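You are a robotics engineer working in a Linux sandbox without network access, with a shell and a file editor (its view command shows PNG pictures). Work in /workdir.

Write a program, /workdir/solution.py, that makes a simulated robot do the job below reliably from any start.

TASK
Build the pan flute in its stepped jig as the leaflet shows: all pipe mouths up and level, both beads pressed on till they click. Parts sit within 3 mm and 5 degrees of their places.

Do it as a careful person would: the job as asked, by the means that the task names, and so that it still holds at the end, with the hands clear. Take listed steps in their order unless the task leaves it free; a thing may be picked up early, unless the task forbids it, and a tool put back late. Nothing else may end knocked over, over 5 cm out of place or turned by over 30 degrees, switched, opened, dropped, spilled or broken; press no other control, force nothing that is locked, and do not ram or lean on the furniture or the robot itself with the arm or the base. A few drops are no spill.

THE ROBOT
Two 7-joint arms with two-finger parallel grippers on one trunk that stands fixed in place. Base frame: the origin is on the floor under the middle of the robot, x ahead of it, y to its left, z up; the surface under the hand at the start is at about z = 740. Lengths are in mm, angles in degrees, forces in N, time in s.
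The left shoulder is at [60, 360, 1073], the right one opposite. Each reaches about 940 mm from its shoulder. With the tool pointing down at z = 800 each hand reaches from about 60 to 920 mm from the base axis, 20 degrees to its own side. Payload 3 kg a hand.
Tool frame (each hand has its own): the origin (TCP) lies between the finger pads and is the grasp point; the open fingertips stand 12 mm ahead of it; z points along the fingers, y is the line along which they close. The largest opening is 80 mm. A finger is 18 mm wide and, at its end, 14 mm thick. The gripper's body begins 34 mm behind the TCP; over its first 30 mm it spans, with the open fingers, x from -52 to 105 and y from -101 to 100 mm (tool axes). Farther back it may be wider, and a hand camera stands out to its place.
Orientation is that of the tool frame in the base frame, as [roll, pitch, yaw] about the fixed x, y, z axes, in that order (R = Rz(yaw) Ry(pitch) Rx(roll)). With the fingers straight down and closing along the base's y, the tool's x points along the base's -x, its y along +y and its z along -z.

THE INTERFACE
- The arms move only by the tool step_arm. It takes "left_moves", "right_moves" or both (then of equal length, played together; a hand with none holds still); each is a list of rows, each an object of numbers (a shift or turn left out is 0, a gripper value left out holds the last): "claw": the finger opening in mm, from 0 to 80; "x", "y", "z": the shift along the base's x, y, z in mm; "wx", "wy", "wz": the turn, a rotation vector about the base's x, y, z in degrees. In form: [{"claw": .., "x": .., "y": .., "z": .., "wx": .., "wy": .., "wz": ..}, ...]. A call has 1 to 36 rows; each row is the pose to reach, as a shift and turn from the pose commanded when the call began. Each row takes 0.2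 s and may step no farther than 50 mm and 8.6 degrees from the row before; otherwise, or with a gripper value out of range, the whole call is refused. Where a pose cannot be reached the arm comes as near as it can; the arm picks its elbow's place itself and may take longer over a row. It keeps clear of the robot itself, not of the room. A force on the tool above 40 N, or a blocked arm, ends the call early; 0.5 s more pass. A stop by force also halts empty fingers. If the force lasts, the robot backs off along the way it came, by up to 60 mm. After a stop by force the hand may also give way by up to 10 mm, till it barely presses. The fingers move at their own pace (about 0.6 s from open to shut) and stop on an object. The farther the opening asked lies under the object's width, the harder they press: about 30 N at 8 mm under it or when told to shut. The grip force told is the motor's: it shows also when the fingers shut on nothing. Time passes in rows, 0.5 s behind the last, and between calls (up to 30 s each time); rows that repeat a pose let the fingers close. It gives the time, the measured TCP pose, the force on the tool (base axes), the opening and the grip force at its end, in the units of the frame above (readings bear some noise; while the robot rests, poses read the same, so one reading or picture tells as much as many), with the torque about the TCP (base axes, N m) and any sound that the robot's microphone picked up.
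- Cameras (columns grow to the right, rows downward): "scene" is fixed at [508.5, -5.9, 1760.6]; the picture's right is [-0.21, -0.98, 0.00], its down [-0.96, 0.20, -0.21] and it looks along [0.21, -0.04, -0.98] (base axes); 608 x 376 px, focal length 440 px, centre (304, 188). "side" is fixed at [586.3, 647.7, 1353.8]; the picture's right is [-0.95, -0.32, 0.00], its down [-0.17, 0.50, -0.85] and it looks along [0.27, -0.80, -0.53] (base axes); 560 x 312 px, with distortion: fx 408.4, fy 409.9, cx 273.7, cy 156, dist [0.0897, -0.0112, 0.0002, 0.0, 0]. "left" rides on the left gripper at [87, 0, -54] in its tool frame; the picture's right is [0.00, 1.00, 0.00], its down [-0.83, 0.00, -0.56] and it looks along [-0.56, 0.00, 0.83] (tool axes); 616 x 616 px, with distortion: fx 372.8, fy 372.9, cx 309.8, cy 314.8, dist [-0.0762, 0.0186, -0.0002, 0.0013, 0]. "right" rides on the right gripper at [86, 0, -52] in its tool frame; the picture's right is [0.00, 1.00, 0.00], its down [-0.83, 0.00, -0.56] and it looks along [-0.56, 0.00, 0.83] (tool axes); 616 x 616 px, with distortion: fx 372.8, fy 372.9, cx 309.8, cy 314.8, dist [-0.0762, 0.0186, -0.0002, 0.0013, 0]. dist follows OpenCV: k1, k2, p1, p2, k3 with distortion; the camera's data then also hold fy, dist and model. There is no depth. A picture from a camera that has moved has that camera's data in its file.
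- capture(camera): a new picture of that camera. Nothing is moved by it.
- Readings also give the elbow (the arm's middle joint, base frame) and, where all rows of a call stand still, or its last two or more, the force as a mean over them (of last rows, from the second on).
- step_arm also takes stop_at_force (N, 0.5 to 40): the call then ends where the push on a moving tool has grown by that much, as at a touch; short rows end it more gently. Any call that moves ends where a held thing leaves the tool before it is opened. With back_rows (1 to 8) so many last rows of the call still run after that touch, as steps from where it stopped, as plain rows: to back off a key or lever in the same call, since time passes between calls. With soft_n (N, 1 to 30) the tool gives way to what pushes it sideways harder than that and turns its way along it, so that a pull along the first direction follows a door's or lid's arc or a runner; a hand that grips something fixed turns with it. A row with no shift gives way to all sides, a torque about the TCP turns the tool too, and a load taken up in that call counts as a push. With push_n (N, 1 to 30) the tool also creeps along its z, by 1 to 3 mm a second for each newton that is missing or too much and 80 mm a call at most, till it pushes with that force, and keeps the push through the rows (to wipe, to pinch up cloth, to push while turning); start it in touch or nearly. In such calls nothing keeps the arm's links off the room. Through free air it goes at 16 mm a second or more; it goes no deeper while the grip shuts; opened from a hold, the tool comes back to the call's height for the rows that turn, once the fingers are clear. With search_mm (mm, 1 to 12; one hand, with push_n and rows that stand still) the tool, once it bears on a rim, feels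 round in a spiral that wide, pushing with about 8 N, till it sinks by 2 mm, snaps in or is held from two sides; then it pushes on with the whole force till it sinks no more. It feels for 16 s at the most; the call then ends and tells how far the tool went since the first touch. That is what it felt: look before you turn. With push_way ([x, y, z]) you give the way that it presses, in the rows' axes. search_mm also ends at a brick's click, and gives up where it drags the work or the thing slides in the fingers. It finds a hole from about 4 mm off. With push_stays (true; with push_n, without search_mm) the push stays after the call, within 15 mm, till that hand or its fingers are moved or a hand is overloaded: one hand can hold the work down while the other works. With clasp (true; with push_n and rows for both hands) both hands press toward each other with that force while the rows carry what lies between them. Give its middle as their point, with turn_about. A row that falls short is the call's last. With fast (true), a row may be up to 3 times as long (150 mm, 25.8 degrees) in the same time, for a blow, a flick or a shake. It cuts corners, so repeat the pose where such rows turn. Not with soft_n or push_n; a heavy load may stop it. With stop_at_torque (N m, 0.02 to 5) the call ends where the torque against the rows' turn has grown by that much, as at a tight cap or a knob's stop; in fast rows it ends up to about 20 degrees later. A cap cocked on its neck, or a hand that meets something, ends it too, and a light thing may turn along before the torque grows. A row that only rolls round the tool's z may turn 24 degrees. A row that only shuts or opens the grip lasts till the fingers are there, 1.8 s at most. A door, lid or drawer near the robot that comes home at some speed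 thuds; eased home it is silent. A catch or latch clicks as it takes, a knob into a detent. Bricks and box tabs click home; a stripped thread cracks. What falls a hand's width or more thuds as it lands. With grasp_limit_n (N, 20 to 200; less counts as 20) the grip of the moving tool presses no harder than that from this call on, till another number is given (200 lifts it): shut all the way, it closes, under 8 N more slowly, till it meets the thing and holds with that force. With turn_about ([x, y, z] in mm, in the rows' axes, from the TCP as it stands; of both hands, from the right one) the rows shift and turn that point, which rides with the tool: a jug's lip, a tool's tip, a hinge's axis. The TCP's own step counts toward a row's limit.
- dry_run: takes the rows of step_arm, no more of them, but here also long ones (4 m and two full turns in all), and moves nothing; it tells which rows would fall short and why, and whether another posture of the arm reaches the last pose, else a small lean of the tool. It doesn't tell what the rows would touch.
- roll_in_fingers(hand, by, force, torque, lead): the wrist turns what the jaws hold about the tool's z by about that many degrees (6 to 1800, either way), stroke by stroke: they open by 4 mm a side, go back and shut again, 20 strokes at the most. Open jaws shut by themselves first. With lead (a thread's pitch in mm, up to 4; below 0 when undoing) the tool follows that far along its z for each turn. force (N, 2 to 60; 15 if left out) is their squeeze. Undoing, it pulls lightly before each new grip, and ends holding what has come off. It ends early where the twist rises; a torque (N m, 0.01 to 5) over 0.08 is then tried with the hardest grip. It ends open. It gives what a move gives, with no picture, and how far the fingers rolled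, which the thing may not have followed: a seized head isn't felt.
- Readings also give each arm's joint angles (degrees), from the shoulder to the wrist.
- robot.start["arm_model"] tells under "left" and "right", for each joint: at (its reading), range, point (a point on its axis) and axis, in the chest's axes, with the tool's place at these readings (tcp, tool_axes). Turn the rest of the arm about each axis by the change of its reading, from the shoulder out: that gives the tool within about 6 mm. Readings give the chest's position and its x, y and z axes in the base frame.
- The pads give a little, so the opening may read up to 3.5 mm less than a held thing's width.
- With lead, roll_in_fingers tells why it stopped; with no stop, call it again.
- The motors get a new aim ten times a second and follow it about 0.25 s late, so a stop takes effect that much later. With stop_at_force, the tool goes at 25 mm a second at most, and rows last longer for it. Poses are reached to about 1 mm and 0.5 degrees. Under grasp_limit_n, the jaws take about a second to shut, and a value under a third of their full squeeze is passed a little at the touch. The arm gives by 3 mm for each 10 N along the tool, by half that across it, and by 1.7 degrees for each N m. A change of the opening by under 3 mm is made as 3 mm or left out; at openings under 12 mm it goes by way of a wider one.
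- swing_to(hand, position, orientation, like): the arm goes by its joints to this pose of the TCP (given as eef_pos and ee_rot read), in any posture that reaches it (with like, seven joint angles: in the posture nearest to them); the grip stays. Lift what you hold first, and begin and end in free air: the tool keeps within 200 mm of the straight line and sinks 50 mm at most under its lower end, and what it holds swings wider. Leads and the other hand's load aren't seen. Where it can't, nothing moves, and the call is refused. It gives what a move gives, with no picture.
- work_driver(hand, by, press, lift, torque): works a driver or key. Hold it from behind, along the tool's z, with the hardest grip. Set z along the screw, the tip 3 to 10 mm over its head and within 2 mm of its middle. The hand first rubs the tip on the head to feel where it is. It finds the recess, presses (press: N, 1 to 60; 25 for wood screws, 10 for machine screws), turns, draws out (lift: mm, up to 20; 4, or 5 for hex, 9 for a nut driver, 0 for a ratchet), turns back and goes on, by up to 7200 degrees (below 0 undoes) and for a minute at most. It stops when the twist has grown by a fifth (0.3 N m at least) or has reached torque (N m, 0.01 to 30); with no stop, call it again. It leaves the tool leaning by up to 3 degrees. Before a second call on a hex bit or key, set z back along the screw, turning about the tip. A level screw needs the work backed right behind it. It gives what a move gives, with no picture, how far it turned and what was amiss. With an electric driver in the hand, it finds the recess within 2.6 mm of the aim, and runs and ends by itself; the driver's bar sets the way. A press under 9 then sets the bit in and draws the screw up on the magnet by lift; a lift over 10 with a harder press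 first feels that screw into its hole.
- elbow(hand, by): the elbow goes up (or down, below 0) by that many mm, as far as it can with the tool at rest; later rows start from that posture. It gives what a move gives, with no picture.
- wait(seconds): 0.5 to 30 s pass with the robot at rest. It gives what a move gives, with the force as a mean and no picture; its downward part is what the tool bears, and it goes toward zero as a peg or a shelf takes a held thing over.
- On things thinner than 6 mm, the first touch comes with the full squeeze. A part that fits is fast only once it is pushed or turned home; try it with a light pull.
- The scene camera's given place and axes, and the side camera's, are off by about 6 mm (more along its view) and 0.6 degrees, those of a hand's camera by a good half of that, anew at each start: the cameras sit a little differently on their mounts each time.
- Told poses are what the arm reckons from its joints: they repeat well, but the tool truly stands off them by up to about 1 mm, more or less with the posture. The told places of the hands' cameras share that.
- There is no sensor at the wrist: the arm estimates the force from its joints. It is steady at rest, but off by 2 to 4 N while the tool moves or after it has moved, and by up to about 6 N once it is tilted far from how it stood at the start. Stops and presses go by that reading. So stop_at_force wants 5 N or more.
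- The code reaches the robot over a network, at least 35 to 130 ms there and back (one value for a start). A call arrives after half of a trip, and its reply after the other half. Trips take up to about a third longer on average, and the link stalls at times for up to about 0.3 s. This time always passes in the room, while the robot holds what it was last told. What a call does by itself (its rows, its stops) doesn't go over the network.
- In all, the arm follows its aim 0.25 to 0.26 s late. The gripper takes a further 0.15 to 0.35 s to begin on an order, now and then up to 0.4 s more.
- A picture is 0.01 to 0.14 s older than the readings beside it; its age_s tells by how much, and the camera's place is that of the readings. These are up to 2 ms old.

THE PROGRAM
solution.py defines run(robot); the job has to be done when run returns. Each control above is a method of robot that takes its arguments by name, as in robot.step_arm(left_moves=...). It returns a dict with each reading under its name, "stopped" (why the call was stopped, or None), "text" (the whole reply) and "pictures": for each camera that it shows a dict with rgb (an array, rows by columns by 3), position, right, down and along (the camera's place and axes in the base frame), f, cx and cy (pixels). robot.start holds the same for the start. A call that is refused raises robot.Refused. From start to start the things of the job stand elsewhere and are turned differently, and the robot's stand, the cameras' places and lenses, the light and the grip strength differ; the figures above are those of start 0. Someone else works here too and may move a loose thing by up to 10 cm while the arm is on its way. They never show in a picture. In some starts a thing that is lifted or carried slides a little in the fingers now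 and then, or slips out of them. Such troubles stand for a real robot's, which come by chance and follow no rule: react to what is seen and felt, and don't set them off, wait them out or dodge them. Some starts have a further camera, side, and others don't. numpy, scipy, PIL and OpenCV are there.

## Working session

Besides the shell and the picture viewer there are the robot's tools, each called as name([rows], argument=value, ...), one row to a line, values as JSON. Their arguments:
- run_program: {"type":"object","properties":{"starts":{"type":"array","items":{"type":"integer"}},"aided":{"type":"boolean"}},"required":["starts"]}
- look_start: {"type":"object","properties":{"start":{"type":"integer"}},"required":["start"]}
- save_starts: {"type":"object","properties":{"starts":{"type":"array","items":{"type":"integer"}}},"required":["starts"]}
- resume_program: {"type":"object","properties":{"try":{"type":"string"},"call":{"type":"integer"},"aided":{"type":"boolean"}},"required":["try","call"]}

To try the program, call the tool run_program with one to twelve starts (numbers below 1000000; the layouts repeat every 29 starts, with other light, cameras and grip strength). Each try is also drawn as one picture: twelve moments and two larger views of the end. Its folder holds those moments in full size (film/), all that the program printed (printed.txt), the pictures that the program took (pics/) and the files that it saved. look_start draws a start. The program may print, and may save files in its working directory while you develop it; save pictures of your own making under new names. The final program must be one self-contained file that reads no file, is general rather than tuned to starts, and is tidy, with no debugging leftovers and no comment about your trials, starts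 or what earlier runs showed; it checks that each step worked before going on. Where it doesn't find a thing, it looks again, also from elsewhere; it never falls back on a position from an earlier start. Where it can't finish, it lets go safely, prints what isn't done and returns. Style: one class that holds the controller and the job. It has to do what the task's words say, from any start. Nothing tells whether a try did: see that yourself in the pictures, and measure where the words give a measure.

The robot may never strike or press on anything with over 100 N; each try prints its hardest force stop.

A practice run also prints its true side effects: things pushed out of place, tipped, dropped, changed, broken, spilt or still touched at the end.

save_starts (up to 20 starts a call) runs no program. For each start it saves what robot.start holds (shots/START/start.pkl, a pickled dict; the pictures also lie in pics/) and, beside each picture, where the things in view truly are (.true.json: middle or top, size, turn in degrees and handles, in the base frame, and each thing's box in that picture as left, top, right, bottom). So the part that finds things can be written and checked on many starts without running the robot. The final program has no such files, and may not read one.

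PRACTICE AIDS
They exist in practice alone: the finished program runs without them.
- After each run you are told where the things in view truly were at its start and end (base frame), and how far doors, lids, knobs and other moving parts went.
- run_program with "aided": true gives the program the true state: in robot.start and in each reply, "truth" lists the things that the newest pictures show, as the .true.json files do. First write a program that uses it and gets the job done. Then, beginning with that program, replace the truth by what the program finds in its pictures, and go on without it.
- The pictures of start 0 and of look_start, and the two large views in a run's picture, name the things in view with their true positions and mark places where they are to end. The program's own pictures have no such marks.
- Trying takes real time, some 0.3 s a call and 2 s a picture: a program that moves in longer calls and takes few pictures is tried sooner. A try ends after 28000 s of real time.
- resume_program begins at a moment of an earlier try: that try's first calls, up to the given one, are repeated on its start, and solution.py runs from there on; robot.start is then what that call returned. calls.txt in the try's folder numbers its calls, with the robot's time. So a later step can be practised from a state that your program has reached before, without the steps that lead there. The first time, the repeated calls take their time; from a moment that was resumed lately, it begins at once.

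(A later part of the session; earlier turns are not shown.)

```bash
cd /workdir; ls; ls dev dev/src; wc -l dev/src/*; cat dev/src/00_head.py dev/src/10_geometry.py dev/src/20_shapes.py
```

```text
dev
pics
runs
shots
solution.py
start0
v
dev:
__pycache__
ba.py
build.sh
crop.py
ed.py
flute.py
found.pkl
geo.py
he4.npy
hook.py
lg.sh
lv.py
meas.py
meas2.py
mont.py
old
r_bar.py
r_bead.py
r_pipe.py
refit.py
show.py
src
summ.py
summ.txt
t_col.py
t_dense.py
t_hand.py
t_lay.py
t_plan.py
t_reach.py
t_search.py
t_spot.py
t_top.py
tl.py
x_drift.py
x_hand.py
xlib.py
z.py

dev/src:
00_head.py
10_geometry.py
20_shapes.py
30_edges.py
40_search.py
50_arm.py
60_parts.py
70_job.py
   51 dev/src/00_head.py
  107 dev/src/10_geometry.py
  154 dev/src/20_shapes.py
  127 dev/src/30_edges.py
   76 dev/src/40_search.py
  163 dev/src/50_arm.py
   67 dev/src/60_parts.py
  337 dev/src/70_job.py
 1082 total
"""Builds the pan flute in its stepped jig, in the order of the leaflet. Lengths are in mm, angles in degrees."""
from collections import namedtuple
from functools import lru_cache
from types import SimpleNamespace

import cv2
import numpy as np
from scipy.optimize import least_squares
from scipy.spatial.transform import Rotation

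Solid = namedtuple('Solid', 'pose half round')

TABLE = 740.0
UP = np.array([0.0, 0.0, 1.0])
PIPE_LENGTHS = (135, 120, 107, 100, 90, 80, 71)
PIPE_COLOURS = ('red', 'orange', 'yellow', 'green', 'teal', 'blue', 'purple')
HOLES = np.arange(-3, 4) * 21.0
PEGS = (-90.0, 90.0)
POST = 92.0          # the jig's posts, above the table
STEP_TOP = 161.0     # a step's top plus the length of its pipe
MOUTH = 155.0        # the mouths of the seated pipes, above the table
BAR, COLLAR, PIN, BEAD, RACK = 14.0, 30.0, 54.0, 17.0, 35.0
HOVER = 55.0         # the hand's height over a grasp, before and after it
SLACK = np.array([0.5, 0.5, 0.5, 0.25, 0.25, 0.25])     # between a commanded and a reached pose
EDGE_NOISE = 1.0     # pixels
REST = np.array([0.0, 10.0, 0.0, 110.0, 0.0, 60.0, 0.0])
STRETCHED = 33.0     # the elbow joint at the edge of reach
TILTS = (0, -10, 10, -20, 20, -30, 30, -40, -48)
CALIBRATION_VIEWS = ((0, -20, 420), (80, 0, 420), (120, -30, 380), (0, 20, 480), (-75, -10, 400))   # yaw, tilt, distance

# Colours against the table's, as logarithms: brightness, red over green, blue over green; then their spreads.
COLOURS = {
    'table': (-0.08, 0.01, 0, 0.35, 0.06, 0.07),
    'dark': (-1.6, 0, 0, 0.6, 0.3, 0.35),
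    'maple': (0.42, -0.2, 0.22, 0.3, 0.06, 0.07),
    'walnut': (-0.65, 0.14, 0.11, 0.3, 0.09, 0.08),
    'ebony': (-0.9, -0.2, 0.3, 0.55, 0.07, 0.07),
    'ivory': (0.58, -0.25, 0.31, 0.2, 0.05, 0.05),
    'paper': (0.4, -0.24, 0.29, 0.3, 0.05, 0.06),
    'pink': (0.3, 0.04, 0.38, 0.3, 0.09, 0.07),
    'cane': (0.13, -0.11, 0.01, 0.25, 0.06, 0.08),
    'red': (-0.9, 0.82, 0.07, 0.35, 0.22, 0.1),
    'orange': (-0.47, 0.37, -0.25, 0.3, 0.14, 0.09),
    'yellow': (-0.31, 0.01, -0.42, 0.35, 0.07, 0.09),
    'green': (-1.09, -0.6, -0.19, 0.45, 0.22, 0.1),
    'teal': (-0.77, -0.77, 0.21, 0.4, 0.28, 0.12),
    'blue': (-0.93, -0.44, 0.74, 0.45, 0.2, 0.3),
    'purple': (-1.6, 0.21, 0.66, 0.6, 0.14, 0.3),
}


# ---------------------------------------------------------------- poses and solids

def frame(position=(0, 0, 0), axes=None):
    pose = np.eye(4)
    pose[:3, 3] = position
    if axes is not None:
        pose[:3, :3] = axes
    return pose


def turn(axis, degrees):
    return frame(axes=Rotation.from_euler(axis, degrees, degrees=True).as_matrix())


def shift(x=0.0, y=0.0, z=0.0):
    return frame((x, y, z))


def inverse(pose):
    return frame(-pose[:3, :3].T @ pose[:3, 3], pose[:3, :3].T)


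def place(pose, points):
    return np.asarray(points, float) @ pose[:3, :3].T + pose[:3, 3]


def from_twist(twist):
    """Pose from a shift in mm and a rotation vector in degrees."""
    return frame(twist[:3], Rotation.from_rotvec(twist[3:], degrees=True).as_matrix())


def to_twist(pose):
    return np.r_[pose[:3, 3], Rotation.from_matrix(pose[:3, :3]).as_rotvec(degrees=True)]


def wrap(degrees):
    return (degrees + 180.0) % 360.0 - 180.0


def heading(pose):
    return np.degrees(np.arctan2(pose[1, 0], pose[0, 0]))


def unit(vectors):
    return vectors / np.maximum(np.linalg.norm(vectors, axis=-1, keepdims=True), 1e-9)


def box(x0, x1, y0, y1, z0, z1, pose=np.eye(4)):
    low, high = np.array([x0, y0, z0], float), np.array([x1, y1, z1], float)
    return Solid(pose @ frame((low + high) / 2), abs(high - low) / 2, False)


def rod(x, y, radius, z0, z1, pose=np.eye(4)):
    return Solid(pose @ shift(x, y, (z0 + z1) / 2), np.array([radius, radius, abs(z1 - z0) / 2]), True)


def moved(solids, pose):
    return [Solid(pose @ s.pose, s.half, s.round) for s in solids]


def distance_to(solids, points):
    """Signed distance from each point to the nearest solid."""
    best = np.full(points.shape[:-1], 1e4)
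    for s in solids:
        local = np.abs((points - s.pose[:3, 3]) @ s.pose[:3, :3])
        x, y, z = np.moveaxis(local, -1, 0)
        parts = ([np.hypot(x, y) - s.half[0]] if s.round else [x - s.half[0], y - s.half[1]]) + [z - s.half[2]]
        outside = np.sqrt(sum(np.maximum(p, 0) ** 2 for p in parts))
        best = np.minimum(best, outside + np.minimum(np.maximum.reduce(parts), 0))
    return best


def hidden(solids, points, eye):
    """Tells for each point whether a solid lies between it and the eye."""
    blocked = np.zeros(len(points), bool)
    for s in solids:
        start = (eye - s.pose[:3, 3]) @ s.pose[:3, :3]
        way = (points - eye) @ s.pose[:3, :3] + 1e-9
        near, far = np.zeros(len(points)), np.ones(len(points))
        for k in (2,) if s.round else (0, 1, 2):
            a, b = (-s.half[k] - start[k]) / way[:, k], (s.half[k] - start[k]) / way[:, k]
            near, far = np.maximum(near, np.minimum(a, b)), np.minimum(far, np.maximum(a, b))
        if s.round:
            square = way[:, 0] ** 2 + way[:, 1] ** 2
            middle = -(way[:, :2] @ start[:2]) / square
            span = np.sqrt(np.maximum(middle ** 2 - (start[:2] @ start[:2] - s.half[0] ** 2) / square, 0))
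            near, far = np.maximum(near, middle - span), np.minimum(far, middle + span)
        blocked |= near < far
    return blocked


def skin(solids, spacing):
    """Points spread over the surfaces of the solids."""
    points = []
    for s in solids:
        x, y, z = (np.linspace(-h, h, int(np.ceil(2 * h / spacing)) + 1) for h in s.half)
        grid = np.stack(np.meshgrid(x, y, z, indexing='ij'), -1).reshape(-1, 3)
        if s.round:
            angle = np.linspace(0, 2 * np.pi, max(8, int(2 * np.pi * s.half[0] / spacing)), endpoint=False)
            wall = np.array([[s.half[0] * np.cos(a), s.half[0] * np.sin(a), h] for a in angle for h in z])
            grid = np.r_[wall, grid[(np.hypot(*grid[:, :2].T) < s.half[0]) & (abs(grid[:, 2]) > s.half[2] - 1e-6)]]
        else:
            grid = grid[(abs(grid) > s.half - 1e-6).any(1)]
        points.append(place(s.pose, grid))
    return np.concatenate(points)


# ---------------------------------------------------------------- the shapes of the things
# A shape has solids, edge samples, flanks (upright round walls) and marks (points of known colour).
# An edge sample is a row of: point, tangent, a step into free air, and a direction with the least
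# cosine between it and the line of sight at which the edge shows.

def line(start, end, out, facing=UP, least=-2.0, spacing=4.0):
    start, end = np.array(start, float), np.array(end, float)
    count = max(2, int(np.linalg.norm(end - start) / spacing))
    points = start + ((np.arange(count) + 0.7) / (count + 0.4))[:, None] * (end - start)
    return np.c_[points, np.tile(np.r_[unit(end - start), 0.6 * np.array(out), facing, least], (count, 1))]


def rectangle(x0, x1, y0, y1, z, rise=1, spacing=4.0):
    return np.concatenate([line((x0, y, z), (x1, y, z), (0, s, rise), spacing=spacing) for y, s in ((y0, -1), (y1, 1))]
                          + [line((x, y0, z), (x, y1, z), (s, 0, rise), spacing=spacing) for x, s in ((x0, -1), (x1, 1))])


def circle(x, y, z, radius, step=(0.6, 0.6), facing=(0, 1), least=-2.0, count=20):
    """step and facing are given as (outward, upward)."""
    angle = (np.arange(count) + 0.5) * 2 * np.pi / count
    out = np.c_[np.cos(angle), np.sin(angle), np.zeros(count)]
    return np.c_[(x, y, z) + radius * out, np.cross(UP, out), step[0] * out + step[1] * UP,
                 unit(facing[0] * out + facing[1] * UP), np.full(count, least)]


def bore(x, z, radius, chamfer, up=1, count=20):
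    """The rim of a chamfered hole: the chamfer's inner edge, or its outer one where that hides it."""
    return np.r_[circle(x, 0, z - up * chamfer, radius, (0, up * (chamfer + 0.5)), (-1, up), 0.05, count),
                 circle(x, 0, z, radius + chamfer, (0, up * 0.5), (1, -up), 0.05, count)]


def spots(xs, ys, zs):
    return np.array([(x, y, z) for x in xs for y in ys for z in zs], float)


def ring(radius, z, count=8):
    return circle(0, 0, z, radius, count=count)[:, :3]


def make_shape(solids, edges, marks, flanks=(), spacing=3.0):
    return SimpleNamespace(solids=solids, edges=np.concatenate(edges), marks=marks, flanks=flanks, spacing=spacing)


def joined(shapes, poses):
    """One shape made of several upright ones."""
    edges = [np.c_[place(pose, shape.edges[:, :3]), shape.edges[:, 3:12] @ np.kron(np.eye(3), pose[:3, :3].T), shape.edges[:, 12]]
             for shape, pose in zip(shapes, poses)]
    flanks = [(*place(pose, (x, y, (z0 + z1) / 2))[:2], radius, z0 + pose[2, 3], z1 + pose[2, 3])
              for shape, pose in zip(shapes, poses) for x, y, radius, z0, z1 in shape.flanks]
    return make_shape([s for shape, pose in zip(shapes, poses) for s in moved(shape.solids, pose)], edges, [], flanks)


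def jig_shape():
    """x runs from the longest pipe to the shortest; the origin is on the table."""
    solids = [box(-124, 124, -44.5, 44.5, 0, 12)]
    edges = [rectangle(-124, 124, -44.5, 44.5, 12, spacing=6)]
    for x, length in zip(HOLES, PIPE_LENGTHS):
        top = STEP_TOP - length
        solids.append(box(x - 10.5, x + 10.5, -16, 16, 12, top))
        edges += [rectangle(x - 10.5, x + 10.5, -16, 16, top), bore(x, top, 8.65, 0.9, count=14)]
    for s in (-1, 1):
        solids += [box(s * 78, s * 111.7, -20.8, 20.8, 12, POST), box(s * 104.5, s * 111.7, -20.8, 20.8, POST, POST + 5)]
        edges += [line((s * 78, -20.8, POST), (s * 78, 20.8, POST), (-s, 0, 1)),
                  line((s * 111.7, -20.8, POST), (s * 111.7, 20.8, POST), (s, 0, 0)),
                  line((s * 104.5, -14.6, POST), (s * 104.5, 14.6, POST), (-s, 0, 1)),
                  line((s * 104.5, -14.6, POST + 5), (s * 104.5, 14.6, POST + 5), (-s, 0, 1), (s, 0, 0), 0.05)]
        for t in (-1, 1):
            solids.append(box(s * 84.5, s * 104.5, t * 14.6, t * 20.8, POST, POST + 5))
            edges += [line((s * 78, t * 20.8, POST), (s * 111.7, t * 20.8, POST), (0, t, 0)),
                      line((s * 84.5, t * 14.6, POST), (s * 104.5, t * 14.6, POST), (0, -t, 1)),
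                      line((s * 84.5, t * 14.6, POST + 5), (s * 104.5, t * 14.6, POST + 5), (0, -t, 1), (0, t, 0), 0.05),
                      circle(s * 116, t * 36, 12.5, 3.3, count=10)]
            edges += [line((s * x, t * 20.8, 12), (s * x, t * 20.8, POST), (s * o, t, 0), spacing=6)
                      for x, o in ((78, -1), (111.7, 1))]
    steps = np.concatenate([spots([x], (-12, 12), [STEP_TOP - n]) for x, n in zip(HOLES, PIPE_LENGTHS)])
    rim = np.linspace(-110, 110, 9)
    marks = [('maple', 1.0, steps), ('maple', 0.6, spots((-95, -84, 84, 95), (-8, 8), [POST])),
             ('walnut', 1.0, spots(rim, (-38, 38), [12])),
             ('walnut', 0.4, np.r_[spots((-108, 108), (-12, 0, 12), [POST + 5]), spots((-95, 95), (-18, 18), [POST + 5])]),
             ('walnut', -0.5, np.r_[spots(rim, (-60, 60), [0]), spots((-138, 138), (-30, 0, 30), [0])])]
    return make_shape(solids, edges, marks)


def bar_shape(pegged):
    solids = [box(-104, 104, -14, 14, 0, BAR)]
    edges = [rectangle(-104, 104, -14, 14, BAR), rectangle(-104, 104, -14, 14, 0, -1, 6)]
    edges += [bore(x, z, 8.55, 1.35, up) for x in HOLES for z, up in ((BAR, 1), (0, -1))]
    flanks = []
    for x in PEGS:
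        if pegged:
            solids += [rod(x, 0, 6.5, BAR, COLLAR), rod(x, 0, 3.5, COLLAR, PIN)]
            flanks += [(x, 0, 6.5, BAR + 1.3, COLLAR - 1.3), (x, 0, 3.5, COLLAR, PIN - 1)]
            edges += [circle(x, 0, z, 6.5, count=14) for z in (BAR + 1.3, COLLAR - 1.3)]
            edges += [circle(x, 0, COLLAR, 5.2, (0, 0.6), count=12), circle(x, 0, PIN, 2.5, (0, 0.6), count=10)]
        else:
            edges += [bore(x, z, 4.1, 1.3, up, 14) for z, up in ((BAR, 1), (0, -1))]
    colour, along = 'ebony' if pegged else 'ivory', np.linspace(-94.5, 94.5, 10)
    marks = [(colour, 1.0, np.r_[spots(along, (-10, 10), [BAR]), spots((-100, 100), [0], [BAR])]),
             (colour, -0.6, spots(along, (-27, 27), [7])), (colour, -0.4, spots((-117, 117), (-8, 0, 8), [7])),
             ('dark', 0.4, spots(HOLES, [0], [BAR]))]
    if pegged:
        marks.append((colour, -0.3, spots(PEGS, [0], [COLLAR - 4])))
    return make_shape(solids, edges, marks, flanks)


def pipe_shape(length, colour):
    edges = [circle(0, 0, length, 7.14, count=24), circle(0, 0, length, 5.66, (0, 0.6), count=24)]
    edges += [circle(0, 0, z, 8, (0.6, 0), count=30) for z in (3.3, 8.2, length - 8.06)]
    marks = [(colour, 1.0, spots([0], [0], np.linspace(length - 38, length - 20, 4))),
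             ('cane', 0.6, ring(6.5, length)), ('dark', 0.4, spots([0], [0], [length]))]
    return make_shape([rod(0, 0, 8, 0, length)], edges, marks, [(0, 0, 8, 3.3, length - 1)], 4.0)


def bead_shape():
    edges = [circle(0, 0, BEAD, 6, (0, 0.6), count=24), circle(0, 0, 12.9, 9.45, (0.6, 0.3), count=28),
             circle(0, 0, 2.8, 9.45, (0.6, -0.6), (-1, 0.6), 0, 28), circle(0, 0, 0, 8.1, (0.6, -0.6), (1, -0.6), 0, 28)]
    marks = [('pink', 1.0, np.r_[ring(5, 14, 6), [(0, 0, 14)]]), ('pink', -1.0, ring(18, 10, 10))]
    return make_shape([rod(0, 0, 9.45, 2.8, 12.9), rod(0, 0, 7.5, 0, 14.7), rod(0, 0, 6, 0, BEAD)], edges, marks,
                      [(0, 0, 9.45, 2.8, 12.9)], 2.0)


def rack_shape():
    edges = [rectangle(-98, 98, -44, 44, RACK, spacing=6), rectangle(-98, 98, -44, 44, 0, 0, 6)]
    along = np.linspace(-90, 90, 8)
    marks = [('walnut', 1.0, spots(along, (-37, -12, 12, 37), [RACK])),
             ('table', 0.6, spots(along, (-64, 64), [10])), ('table', 0.3, spots((-118, 118), (-30, 0, 30), [10]))]
    return make_shape([box(-98, 98, -44, 44, 0, RACK)], edges, marks)


def leaflet_shape():
    """A tent whose printed face leans back toward +y."""
    face = shift(0, -98, 0) @ turn('x', -29)
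    corners = place(face, [(-210, 0, 0), (210, 0, 0), (210, 0, 303), (-210, 0, 303)])
    edges = [line(a, b, (0, -4, 4), spacing=10) for a, b in zip(corners, np.roll(corners, 1, 0))]
    across = np.linspace(-195, 195, 9)
    marks = [('paper', 1.0, place(face, spots(across, [0], (12, 40, 120, 220)))),
             ('table', 0.6, spots(across, [-114], [0])),
             ('paper', -0.4, place(face, spots((-226, 226), [0], (12, 40, 120))))]
    solids = [box(-210, 210, 0, 40, 0, 303, face), box(-210, 210, 0, 96, 0, 150), box(-210, 210, 45, 96, 0, 265)]
    return make_shape(solids, edges, marks)


def hand_solids(gap):
    """The two fingers, then the gripper's body and what rides on it, in the tool frame."""
    solids = []
    for s in (-1, 1):
        g = gap / 2
        solids += [box(-9, 9, s * g, s * (g + 14.5), -7, 12), box(-10, 10, s * (g + 6), s * (g + 21), -15, -7),
                   box(-11, 11, s * (g + 10), s * (g + 27.5), -34, -15)]
    return solids + [box(-21, 21, -101, 101, -60, -34), box(-29, 29, -104, 104, -104, -60), box(-52, -28, -18, 18, -83, -45),
                     box(-14, 14, -18, 18, -13, 13, shift(88, 0, -66) @ turn('y', -34)), box(20, 85, -8, 8, -100, -72),
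                     box(-38, 38, -100, 100, -150, -104), rod(0, 0, 47, -290, -104)]
```

```bash
cd /workdir; cat dev/src/30_edges.py dev/src/40_search.py dev/src/50_arm.py dev/src/60_parts.py
```

```text
# ---------------------------------------------------------------- fitting shapes to pictures

NUDGES = [from_twist(0.01 * axis) for axis in np.eye(6)]


def make_view(picture):
    """A picture with its lens, its told place and its gradients."""
    axes = Rotation.from_matrix(np.array([picture['right'], picture['down'], picture['along']]).T).as_matrix()
    rgb = np.asarray(picture['rgb'], np.float32)
    smooth = cv2.GaussianBlur(rgb, (0, 0), 0.7)
    return SimpleNamespace(
        rgb=rgb, pose=frame(picture['position'], axes), solids=[], tint=None,
        focal=np.array([picture['f'], picture.get('fy', picture['f'])]),
        centre=np.array([picture['cx'], picture['cy']]), dist=np.array(picture.get('dist', np.zeros(5)), float),
        along_u=cv2.Scharr(smooth, -1, 1, 0, scale=1 / 32), along_v=cv2.Scharr(smooth, -1, 0, 1, scale=1 / 32))


def project(view, points):
    """Pixels of points in the base frame; those behind or far beside the camera land outside the picture."""
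    local = (points - view.pose[:3, 3]) @ view.pose[:3, :3]
    x, y = local[..., 0] / np.maximum(local[..., 2], 1e-3), local[..., 1] / np.maximum(local[..., 2], 1e-3)
    r2 = np.minimum(x * x + y * y, 2.5)
    k1, k2, p1, p2, k3 = view.dist
    radial = 1 + r2 * (k1 + r2 * (k2 + r2 * k3))
    bent = np.stack([x * radial + 2 * p1 * x * y + p2 * (r2 + 2 * x * x),
                     y * radial + p1 * (r2 + 2 * y * y) + 2 * p2 * x * y], -1)
    return np.where((r2 < 2.5)[..., None], bent * view.focal + view.centre, -1e3)


def in_picture(view, pixels, border=4):
    return ((pixels > border) & (pixels < np.array(view.rgb.shape[1::-1]) - 1 - border)).all(-1)


def sample(image, pixels):
    return cv2.remap(image, pixels.astype(np.float32), None, cv2.INTER_LINEAR, borderMode=cv2.BORDER_REPLICATE)


def outline(shape, eye):
    """The shape's edge samples as seen from the eye (in the shape's frame), with the flanks of its round parts."""
    rows = [shape.edges]
    for x, y, radius, z0, z1 in shape.flanks:
        way = eye[:2] - (x, y)
        if np.hypot(*way) > 1.3 * radius:
            for side in (-1, 1):
                angle = np.arctan2(way[1], way[0]) + side * np.arccos(radius / np.hypot(*way))
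                out = np.array([np.cos(angle), np.sin(angle), 0])
                foot = (x, y, 0) + radius * out
                rows.append(line(foot + (0, 0, z0), foot + (0, 0, z1), out, spacing=shape.spacing))
    edges = np.concatenate(rows)
    sight = unit(eye - edges[:, :3])
    return edges[(sight * edges[:, 9:12]).sum(1) >= edges[:, 12]]


def edge_evidence(view, shape, pose, pivot, others, spread):
    """Looks across each visible edge of the shape for steps in colour, as far as the pose may be off."""
    eye = view.pose[:3, 3]
    edges = outline(shape, place(inverse(pose), eye))
    points = place(pose, edges[:, :3])
    pixels = project(view, points)
    tangent = project(view, place(pose, edges[:, :3] + 0.1 * edges[:, 3:6])) - pixels
    seen = in_picture(view, pixels) & (np.linalg.norm(tangent, axis=1) > 5 / np.linalg.norm(points - eye, axis=1))
    seen[seen] = ~hidden(moved(shape.solids, pose) + others + view.solids,
                         place(pose, edges[seen, :3] + edges[seen, 6:9]), eye)
    if seen.sum() < 4:
        return None
    edges, pixels, tangent = edges[seen], pixels[seen], unit(tangent[seen])
    normal = tangent[:, ::-1] * (1, -1)
    nudged = np.stack([place(pose @ pivot @ step @ inverse(pivot), edges[:, :3]) for step in NUDGES], 1)
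    slope = ((project(view, nudged) - pixels[:, None]) * normal[:, None]).sum(2) / 0.01
    reach = int(np.clip(2.5 * np.linalg.norm(slope * spread, axis=1).max() + 4, 5, 60))
    steps = np.arange(-reach, reach + 0.25, 0.5)
    track = pixels[:, None] + steps[None, :, None] * normal[:, None]
    du, dv = (sum(sample(g, track + k * tangent[:, None]) for k in (-1.2, 0, 1.2)) / 3 for g in (view.along_u, view.along_v))
    across = np.linalg.norm(du * normal[:, :1, None] + dv * normal[:, 1:, None], axis=2)
    askew = np.linalg.norm(du * tangent[:, :1, None] + dv * tangent[:, 1:, None], axis=2)
    before, here, after = across[:, :-2], across[:, 1:-1], across[:, 2:]
    clean = np.maximum(here - 1.5 * askew[:, 1:-1] - 1.5, 0)
    strength = np.where((here > before) & (here >= after) & in_picture(view, track[:, 1:-1], 2), clean / (clean + 9), 0)
    offset = steps[1:-1] + 0.25 * (after - before) / np.maximum(2 * here - before - after, 1e-6)
    best = np.argsort(-strength, axis=1)[:, :8]
    pad = ((0, 0), (0, 8 - best.shape[1]))
    return SimpleNamespace(slope=slope, pixels=pixels, normal=normal, edges=edges,
                           offset=np.pad(np.take_along_axis(offset, best, 1), pad),
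                           strength=np.pad(np.take_along_axis(strength, best, 1), pad))


def settle(evidence, twist, prior, spread, widths):
    """Pulls the edges onto the nearest colour steps. Gives the twist, its score and its information matrix."""
    slope, offset, strength = evidence
    for width in widths:
        miss = offset - (slope @ twist)[:, None]
        pull = strength * np.exp(-0.5 * (miss / width) ** 2)
        total = pull.sum(1)
        weight = total / (total + 0.15) * strength.max(1) / (EDGE_NOISE ** 2 + 0.3 * width ** 2)
        information = slope.T @ (slope * weight[:, None])
        aim = (pull * miss).sum(1) / (total + 1e-9)
        twist = twist + np.linalg.solve(information + np.diag(spread ** -2.0),
                                        slope.T @ (weight * aim) + (prior - twist) / spread ** 2)
    return twist, pull.max(1).sum() - 0.5 * (((twist - prior) / spread) ** 2).sum(), information


def fit(views, shape, guess, spread, others=(), pivot=np.eye(4)):
    """The pose near the guess at which the shape's edges match best. spread: mm and degrees in the pivot's frame."""
    spread, others, pose = np.array(spread, float), list(others), guess
    result = SimpleNamespace(pose=guess, support=0.0, count=0, information=np.zeros((6, 6)))
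    for stage in range(3):
        found = [edge_evidence(v, shape, pose, pivot, others, spread * (stage == 0)) for v in views]
        found = [e for e in found if e is not None]
        if not found:
            return result
        evidence = [np.concatenate([getattr(e, key) for e in found]) for key in ('slope', 'offset', 'strength')]
        slope, offset, strength = evidence
        prior = to_twist(inverse(pose @ pivot) @ guess @ pivot)
        if stage == 0:
            width = np.clip(np.sqrt(((slope * spread) ** 2).sum(1).mean()) / 5, 1.0, 3.0)
            table = (strength[:, None] * np.exp(-0.5 * ((offset[:, None] - np.arange(-64, 65)[:, None]) / width) ** 2)).max(2)
            trials = np.r_[np.zeros((1, 6)), np.random.default_rng(0).normal(size=(3000, 6))] * spread
            scores = table[np.arange(len(slope)), np.clip(np.rint(trials @ slope.T).astype(int) + 64, 0, 128)].sum(1)
            starts, widths = trials[np.r_[0, np.argsort(-scores)[:10]]], np.geomspace(1.3 * width, 0.9, 8)
        else:
            starts, widths = np.zeros((1, 6)), np.geomspace(1.2, 0.7, 5)
        twist, _, information = max((settle(evidence, t, prior, spread, widths) for t in starts), key=lambda r: r[1])
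        pose = pose @ pivot @ from_twist(twist) @ inverse(pivot)
    hit = (strength * (abs(offset - (slope @ twist)[:, None]) < 1.2)).max(1)
    return SimpleNamespace(pose=pose, support=float(np.minimum(hit / 0.35, 1).mean()), count=len(hit), information=information)


# ---------------------------------------------------------------- searching pictures by colour

def log_colours(rgb):
    logs = np.log(rgb + 8.0)
    return np.stack([logs.mean(-1), logs[..., 0] - logs[..., 1], logs[..., 2] - logs[..., 1]], -1)


def tint(view):
    """The picture's colours against those of the table top in it."""
    if view.tint is None:
        colours = log_colours(cv2.GaussianBlur(view.rgb, (0, 0), 0.8))
        pixels = colours[::4, ::4].reshape(-1, 3)
        pixels = pixels[pixels[:, 0] > np.percentile(pixels[:, 0], 25)]
        wood = np.array([0.31, -0.36])
        for width in (0.12, 0.1, 0.08, 0.06, 0.05, 0.05):
            weight = np.exp(-0.5 * (((pixels[:, 1:] - wood) / width) ** 2).sum(1)) + 1e-12
            wood = weight @ pixels[:, 1:] / weight.sum()
        view.tint = (colours - np.r_[weight @ pixels[:, 0] / weight.sum(), wood]).astype(np.float32)
    return view.tint


def likeness(colours, name):
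    wanted = np.array(COLOURS[name], np.float32)
    return 1 / (1 + (((colours - wanted[:3]) / wanted[3:]) ** 2).sum(-1) / 6) ** 2


def resemblance(views, marks, pose, others):
    """How well the colours at the marks agree with a thing at this pose, up to 1."""
    score = 0.0
    for name, weight, points in marks:
        points, values = place(pose, points), []
        for view in views:
            pixels = project(view, points)
            seen = in_picture(view, pixels, 1) & ~hidden(others + view.solids, points, view.pose[:3, 3])
            values += list(likeness(sample(tint(view), pixels[None])[0], name)[seen])
        score += weight * (np.mean(values) if values else 0.25)
    return score / sum(weight for _, weight, _ in marks if weight > 0)


def search(views, marks, centre, radius, yaws, cell=3.0, others=(), base=TABLE, count=1):
    """Slides the marks over the table around the centre. Gives the best places as (score up to 1, pose)."""
    extent = int(max(np.hypot(*points[:, :2].T).max() for _, _, points in marks) / cell) + 2
    size = 2 * int(radius / cell) + 1
    line_of_cells = (np.arange(size + 2 * extent) - size // 2 - extent) * cell
    ground = np.stack(np.meshgrid(line_of_cells + centre[0], line_of_cells + centre[1], indexing='ij'), -1)
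    layers = {}
    for z in {round(z) for _, _, points in marks for z in points[:, 2]}:
        cells = np.concatenate([ground, np.full(ground.shape[:2] + (1,), base + z)], -1)
        names = {name for name, _, points in marks if (points[:, 2].round() == z).any()}
        sums, seen_by = dict.fromkeys(names, 0.0), 0.0
        for view in views:
            pixels = project(view, cells)
            seen = in_picture(view, pixels, 1)
            seen[seen] = ~hidden(list(others) + view.solids, cells[seen], view.pose[:3, 3])
            colours, seen_by = sample(tint(view), pixels), seen_by + seen
            for name in names:
                sums[name] = sums[name] + seen * likeness(colours, name)
        for name in names:
            layers[name, z] = np.where(seen_by > 0, sums[name] / np.maximum(seen_by, 1), 0.25).astype(np.float32)
    best, best_yaw = np.full((size, size), -9.0, np.float32), np.zeros((size, size))
    for yaw in yaws:
        score = np.zeros((size, size), np.float32)
        for name, weight, points in marks:
            for (i, j), z in zip(np.rint(place(turn('z', yaw), points)[:, :2] / cell).astype(int) + extent, points[:, 2]):
                score += np.float32(weight / len(points)) * layers[name, round(z)][i:i + size, j:j + size]
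        best_yaw[score > best] = yaw
        best = np.maximum(best, score)
    best /= sum(weight for _, weight, _ in marks if weight > 0)
    places, inner = [], ground[extent:extent + size, extent:extent + size]
    for _ in range(count):
        at = np.unravel_index(best.argmax(), best.shape)
        places.append((float(best[at]), shift(*inner[at], base) @ turn('z', best_yaw[at])))
        best[np.linalg.norm(inner - inner[at], axis=-1) < max(16, 0.7 * extent * cell)] = -9
    return places


# ---------------------------------------------------------------- the arm's geometry

def tool_axes(yaw, tilt=0.0):
    """Fingers down, camera looking toward yaw; a positive tilt points the fingers that way too."""
    return turn('z', yaw) @ turn('y', -tilt) @ np.diag([-1.0, 1.0, -1.0, 1.0])


def chain(arm, joints):
    """For rows of joint angles: each joint's point and axis, and the tool's pose."""
    axes, origin = np.tile(np.eye(3), (len(joints), 1, 1)), np.zeros((len(joints), 3))
    points, ways = [], []
    for k in range(7):
        points.append(axes @ arm.points[k] + origin)
        ways.append(axes @ arm.axes[k])
        cross = np.cross(np.eye(3), arm.axes[k])
        angle = np.radians(joints[:, k] - arm.at[k])[:, None, None]
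        axes = axes @ (np.eye(3) + np.sin(angle) * cross + (1 - np.cos(angle)) * cross @ cross)
        origin = points[k] - axes @ arm.points[k]
    link = np.tile(np.eye(4), (len(joints), 1, 1))
    link[:, :3, :3], link[:, :3, 3] = axes, origin
    return np.stack(points, 1), np.stack(ways, 1), link @ arm.tool


def solve_joints(arm, poses):
    """Joint angles with the elbow up for each pose, and a cost of that posture (infinite where out of reach)."""
    poses = np.reshape(poses, (-1, 4, 4))
    joints = np.tile(REST, (len(poses), 1))
    out = poses[:, :2, 3] - arm.points[0][:2]
    joints[:, 0] = np.degrees(np.arctan2(out[:, 1], out[:, 0])) * arm.axes[0][2]
    _, ways, tool = chain(arm, joints)
    spin = np.arctan2((np.cross(tool[:, :3, 1], poses[:, :3, 1]) * ways[:, 6]).sum(1), (tool[:, :3, 1] * poses[:, :3, 1]).sum(1))
    middle = arm.limits[6].mean()
    joints[:, 6] = middle + wrap(np.degrees(spin) - middle)
    for step in range(22):
        points, ways, tool = chain(arm, joints)
        error = np.c_[poses[:, :3, 3] - tool[:, :3, 3],
                      200 * Rotation.from_matrix(poses[:, :3, :3] @ tool[:, :3, :3].transpose(0, 2, 1)).as_rotvec()]
        jacobian = np.concatenate([np.cross(ways, tool[:, None, :3, 3] - points), 200 * ways], 2)
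        drift = np.radians(REST - joints) * (0.1, 0, 0.3, 0, 0.1, 0, 0) * (step < 14)
        wanted = error - (drift[:, None] @ jacobian)[:, 0]
        damping = 4 + 0.05 * (error ** 2).sum(1)[:, None, None]
        change = jacobian @ np.linalg.solve(jacobian.transpose(0, 2, 1) @ jacobian + damping * np.eye(6), wanted[..., None])
        joints = joints + np.clip(np.degrees(change[..., 0] + drift), -20, 20)
        joints[:, 3] = np.maximum(joints[:, 3], STRETCHED)
    room = np.minimum(joints - arm.limits[:, 0], arm.limits[:, 1] - joints)
    room[:, 3] = arm.limits[3, 1] - joints[:, 3]
    cost = (np.maximum(35 - room, 0) ** 2).sum(1) / 200 + np.maximum(62 - joints[:, 3], 0) ** 2 / 150
    cost += (joints[:, 4] / 80) ** 2 + ((joints[:, 6] - middle) / 250) ** 2
    return joints, np.where((np.linalg.norm(error, axis=1) < 0.5) & (room.min(1) > 6), cost, np.inf)


def link_points(arm, joints):
    """Points along the middle of the upper arm, the forearm and the wrist."""
    knots = chain(arm, joints[None])[0][0, [1, 3, 5, 6]]
    return np.concatenate([np.linspace(a, b, n) for a, b, n in zip(knots, knots[1:], (6, 10, 3))])


@lru_cache(maxsize=None)
def hand_skin(gap):
    """Points on the fingers, and on the rest of the hand."""
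    solids = hand_solids(gap)
    return skin(solids[:6], 5.0), np.r_[skin(solids[6:-2], 11.0), skin(solids[-2:], 16.0)]


def gap_to(solids, points, far=30.0):
    """The least distance between the points and the solids, if under far."""
    if not solids:
        return far
    poses = np.array([s.pose for s in solids])
    spans = (abs(poses[:, :3, :3]) @ np.array([s.half for s in solids])[..., None])[..., 0]
    apart = np.maximum(poses[:, :3, 3] - spans - points.max(0), points.min(0) - poses[:, :3, 3] - spans).max(1)
    for k in np.argsort(apart):
        if apart[k] >= far:
            break
        near = points[(abs(points - poses[k, :3, 3]) < spans[k] + max(far, 0)).all(1)]
        if len(near):
            far = min(far, distance_to(solids[k:k + 1], near).min())
    return far


def crowding(arm, pose, joints, gap, solids):
    """A cost for how near the hand and the arm come to the solids and the table; infinite where they would touch."""
    fingers, body = (place(pose, points) for points in hand_skin(gap))
    if fingers[:, 2].min() < TABLE + 1.2:
        return np.inf
    cost = 0.0
    for room, least, easy in ((lambda: gap_to(solids, fingers, 6), 1.8, 6),
                              (lambda: min(gap_to(solids, body, 14), body[:, 2].min() - TABLE), 3.5, 14),
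                              (lambda: gap_to(solids, link_points(arm, joints), 100), 72, 100)):
        free = room()
        if free < least:
            return np.inf
        cost += 2 * ((easy - free) / (easy - least)) ** 2 * (free < easy)
    return cost


def cheapest(arm, poses, costs, gap, solids, rise=0.0, bound=np.inf):
    """The cost and the index of the best pose that the arm reaches freely and can rise from, if under the bound."""
    joints, posture = solve_joints(arm, np.r_[poses, shift(z=rise) @ poses] if rise else poses)
    costs, best = costs + posture.reshape(-1, len(poses)).max(0), None
    for k in np.argsort(costs):
        if costs[k] >= bound:
            break
        total = costs[k] + crowding(arm, poses[k], joints[k], gap, solids)
        if total < bound:
            bound, best = total, k
    return (np.inf, None) if best is None else (bound, best)


def stroke(arm, start, end, speed):
    """Rows of joint angles that ease from one posture to another."""
    share = np.linspace(0, 1, 40)
    poses = chain(arm, start + share[:, None] * (end - start))[2]
    turned = np.degrees(Rotation.from_matrix(poses[1:, :3, :3] @ poses[:-1, :3, :3].transpose(0, 2, 1)).magnitude())
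    effort = np.r_[0, np.cumsum(np.maximum(np.linalg.norm(np.diff(poses[:, :3, 3], axis=0), axis=1) / speed, turned / 8))]
    count = int(effort[-1]) + 3
    pace = np.minimum(np.minimum(np.arange(1, count + 1), np.arange(count, 0, -1)), 3)
    return start + np.interp(np.cumsum(pace) / pace.sum() * effort[-1], effort, share)[:, None] * (end - start)


def route(arm, start, goal, points, solids, speed):
    """Tool poses from the posture start to the goal that keep the points (tool frame) clear, or None."""
    def room(pose, joints):
        world = place(pose, points)
        return min(gap_to(solids, world), world[:, 2].min() - TABLE, gap_to(solids, link_points(arm, joints), 100) - 68)

    def raised(pose, height):
        back = unit((arm.points[0] - pose[:3, 3]) * (1, 1, 0))
        poses = [frame(k * back + max(height - pose[2, 3], 0) * UP) @ pose for k in range(0, 240, 30)]
        joints, costs = solve_joints(arm, poses)
        return joints[np.argmin(costs + np.arange(len(poses)))]

    here, end = chain(arm, start[None])[2][0], solve_joints(arm, goal)[0][0]
    ends = [(here, room(here, start)), (goal, room(goal, end))]
    best, best_margin = None, -np.inf
    for lift in (None, 0, 40, 90, 150, 220, 300):
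        vias = [] if lift is None else [raised(pose, max(here[2, 3], goal[2, 3]) + lift) for pose in (here, goal)]
        knots = [start] + vias + [end]
        path = np.concatenate([stroke(arm, a, b, speed) for a, b in zip(knots, knots[1:]) if abs(a - b).max() > 0.05] + [[end]])
        fine = np.linspace(np.r_[[start], path[:-1]], path, 4)[1:].reshape(-1, 7)
        margin = np.inf
        for pose, joints in zip(chain(arm, fine)[2], fine):
            wanted = min([25] + [free + 0.2 * np.linalg.norm(pose[:3, 3] - at[:3, 3]) for at, free in ends])
            free = room(pose, joints)
            margin = min(margin, free - wanted if free > min(3, wanted - 1.5) else -np.inf)
            if margin <= best_margin:
                break
        if margin > best_margin:
            best, best_margin = path, margin
        if best_margin > -2.5:
            break
    return None if best is None else chain(arm, best)[2]


def make_arm(start, name):
    model = start['arm_model'][name]
    chest = frame(start['chest position'], np.array(start['chest axes']).T)
    tool = frame(model['tcp'], Rotation.from_matrix(np.array(model['tool_axes']).T).as_matrix())
    return SimpleNamespace(name=name, at=np.array(model['at']), limits=np.array(model['range']), tool=chest @ tool,
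                           points=place(chest, model['point']), axes=unit(np.array(model['axis']) @ chest[:3, :3].T),
                           mount=np.eye(4), calibrated=False, parked=False, held=None, grip=None)


# ---------------------------------------------------------------- the parts and how they are held

def make_thing(name, shape, yaws, base=0.0, kind=None, **more):
    return SimpleNamespace(name=name, shape=shape, yaws=yaws, base=base, kind=kind, pose=None, **more)


def tip_depth(tilt):
    """How far the fingertips reach below the tool's origin."""
    return 12 * np.cos(np.radians(tilt)) + 9 * abs(np.sin(np.radians(tilt)))


def make_parts():
    """The parts in the leaflet's order. seat: the place in the jig; entry: the height over it where the part is free;
    turns: the turns that leave it the same; grips: costs and tool poses in the part's frame."""
    half_turns = np.array([np.eye(4), turn('z', 180)])
    any_turns = np.array([turn('z', angle) for angle in range(0, 360, 10)])

    def part(name, kind, shape, seat, entry, width, grips, **more):
        turns, yaws = (half_turns, range(0, 180, 2)) if kind == 'bar' else (any_turns, [0])
        grips = [(cost, grip) for cost, grip in grips if gap_to(shape.solids, place(grip, hand_skin(width)[1])) > 4]
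        return make_thing(name, shape, yaws, kind=kind, seat=seat, entry=entry, width=width, turns=turns, done=False, lost=False,
                          grips=sorted(grips, key=lambda grip: grip[0]), **more)

    bar_grips = [(abs(tilt) / 15 + ((x - 21) / 35) ** 2, shift(x, 0, tip_depth(tilt) + 2) @ tool_axes(0, tilt))
                 for tilt in TILTS for x in (0, -21, 21, -42, 42, -58, 58)]
    bead_grips = [(abs(tilt) / 15, shift(z=tip_depth(tilt) + 3) @ tool_axes(0, tilt)) for tilt in TILTS]
    parts = [part('pegged bar', 'bar', bar_shape(True), shift(z=POST), 16, 28, bar_grips)]
    for x, length, colour in zip(HOLES, PIPE_LENGTHS, PIPE_COLOURS):
        grips = [(abs(tilt) / 15 + (16 - depth) / 5, shift(z=length - depth) @ tool_axes(0, tilt))
                 for tilt in TILTS for depth in (16, 9, 3)]
        parts.append(part(f'{colour} pipe', 'pipe', pipe_shape(length, colour), shift(x, 0, MOUTH - length),
                          POST + BAR + 10 - MOUTH + length, 16, grips, base=5.0))
    parts.append(part('upper bar', 'bar', bar_shape(False), shift(z=POST + COLLAR), MOUTH + 10 - POST - COLLAR, 28, bar_grips))
    return parts + [part(f'{order} bead', 'bead', bead_shape(), shift(x, 0, POST + COLLAR + BAR), 22, 19, bead_grips)
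                    for order, x in zip(('first', 'second'), PEGS)]


def solve_mount(sightings, jig, jig_spread):
    """The hand camera's true place against its told one, and the jig's pose, from several sightings of the jig."""
    floor = np.diag(np.array([0.4, 0.4, 0.4, 0.08, 0.08, 0.08]) ** 2)
    weights = [np.linalg.cholesky(np.linalg.inv(np.linalg.inv(s.information + 1e-3 * np.eye(6)) + floor)).T for s in sightings]

    def misses(x):
        mount, pose = from_twist(x[:6]), jig @ from_twist(x[6:])
        return np.concatenate([w @ to_twist(inverse(pose) @ s.told @ mount @ s.seen) for s, w in zip(sightings, weights)]
                              + [x[:6] / (4, 4, 5, 0.4, 0.4, 0.4), x[6:] / jig_spread])

    x = least_squares(misses, np.zeros(12), loss='soft_l1', f_scale=2.5).x
    return from_twist(x[:6]), jig @ from_twist(x[6:])


def upright(pose, height):
    return shift(pose[0, 3], pose[1, 3], height) @ turn('z', heading(pose))


def lean(pose):
    return np.degrees(np.arccos(np.clip(pose[2, 2], -1, 1)))


def offset(part, pose, wanted):
    """How far (mm) and by how much (degrees) the part at this pose is off the wanted one."""
    between = inverse(wanted) @ pose
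    middle = part.shape.solids[0].pose[:3, 3]
    angle = max(lean(between), abs(wrap(2 * heading(between))) / 2 * (part.kind == 'bar'))
    return np.linalg.norm(place(pose, middle) - place(wanted, middle)), angle
```

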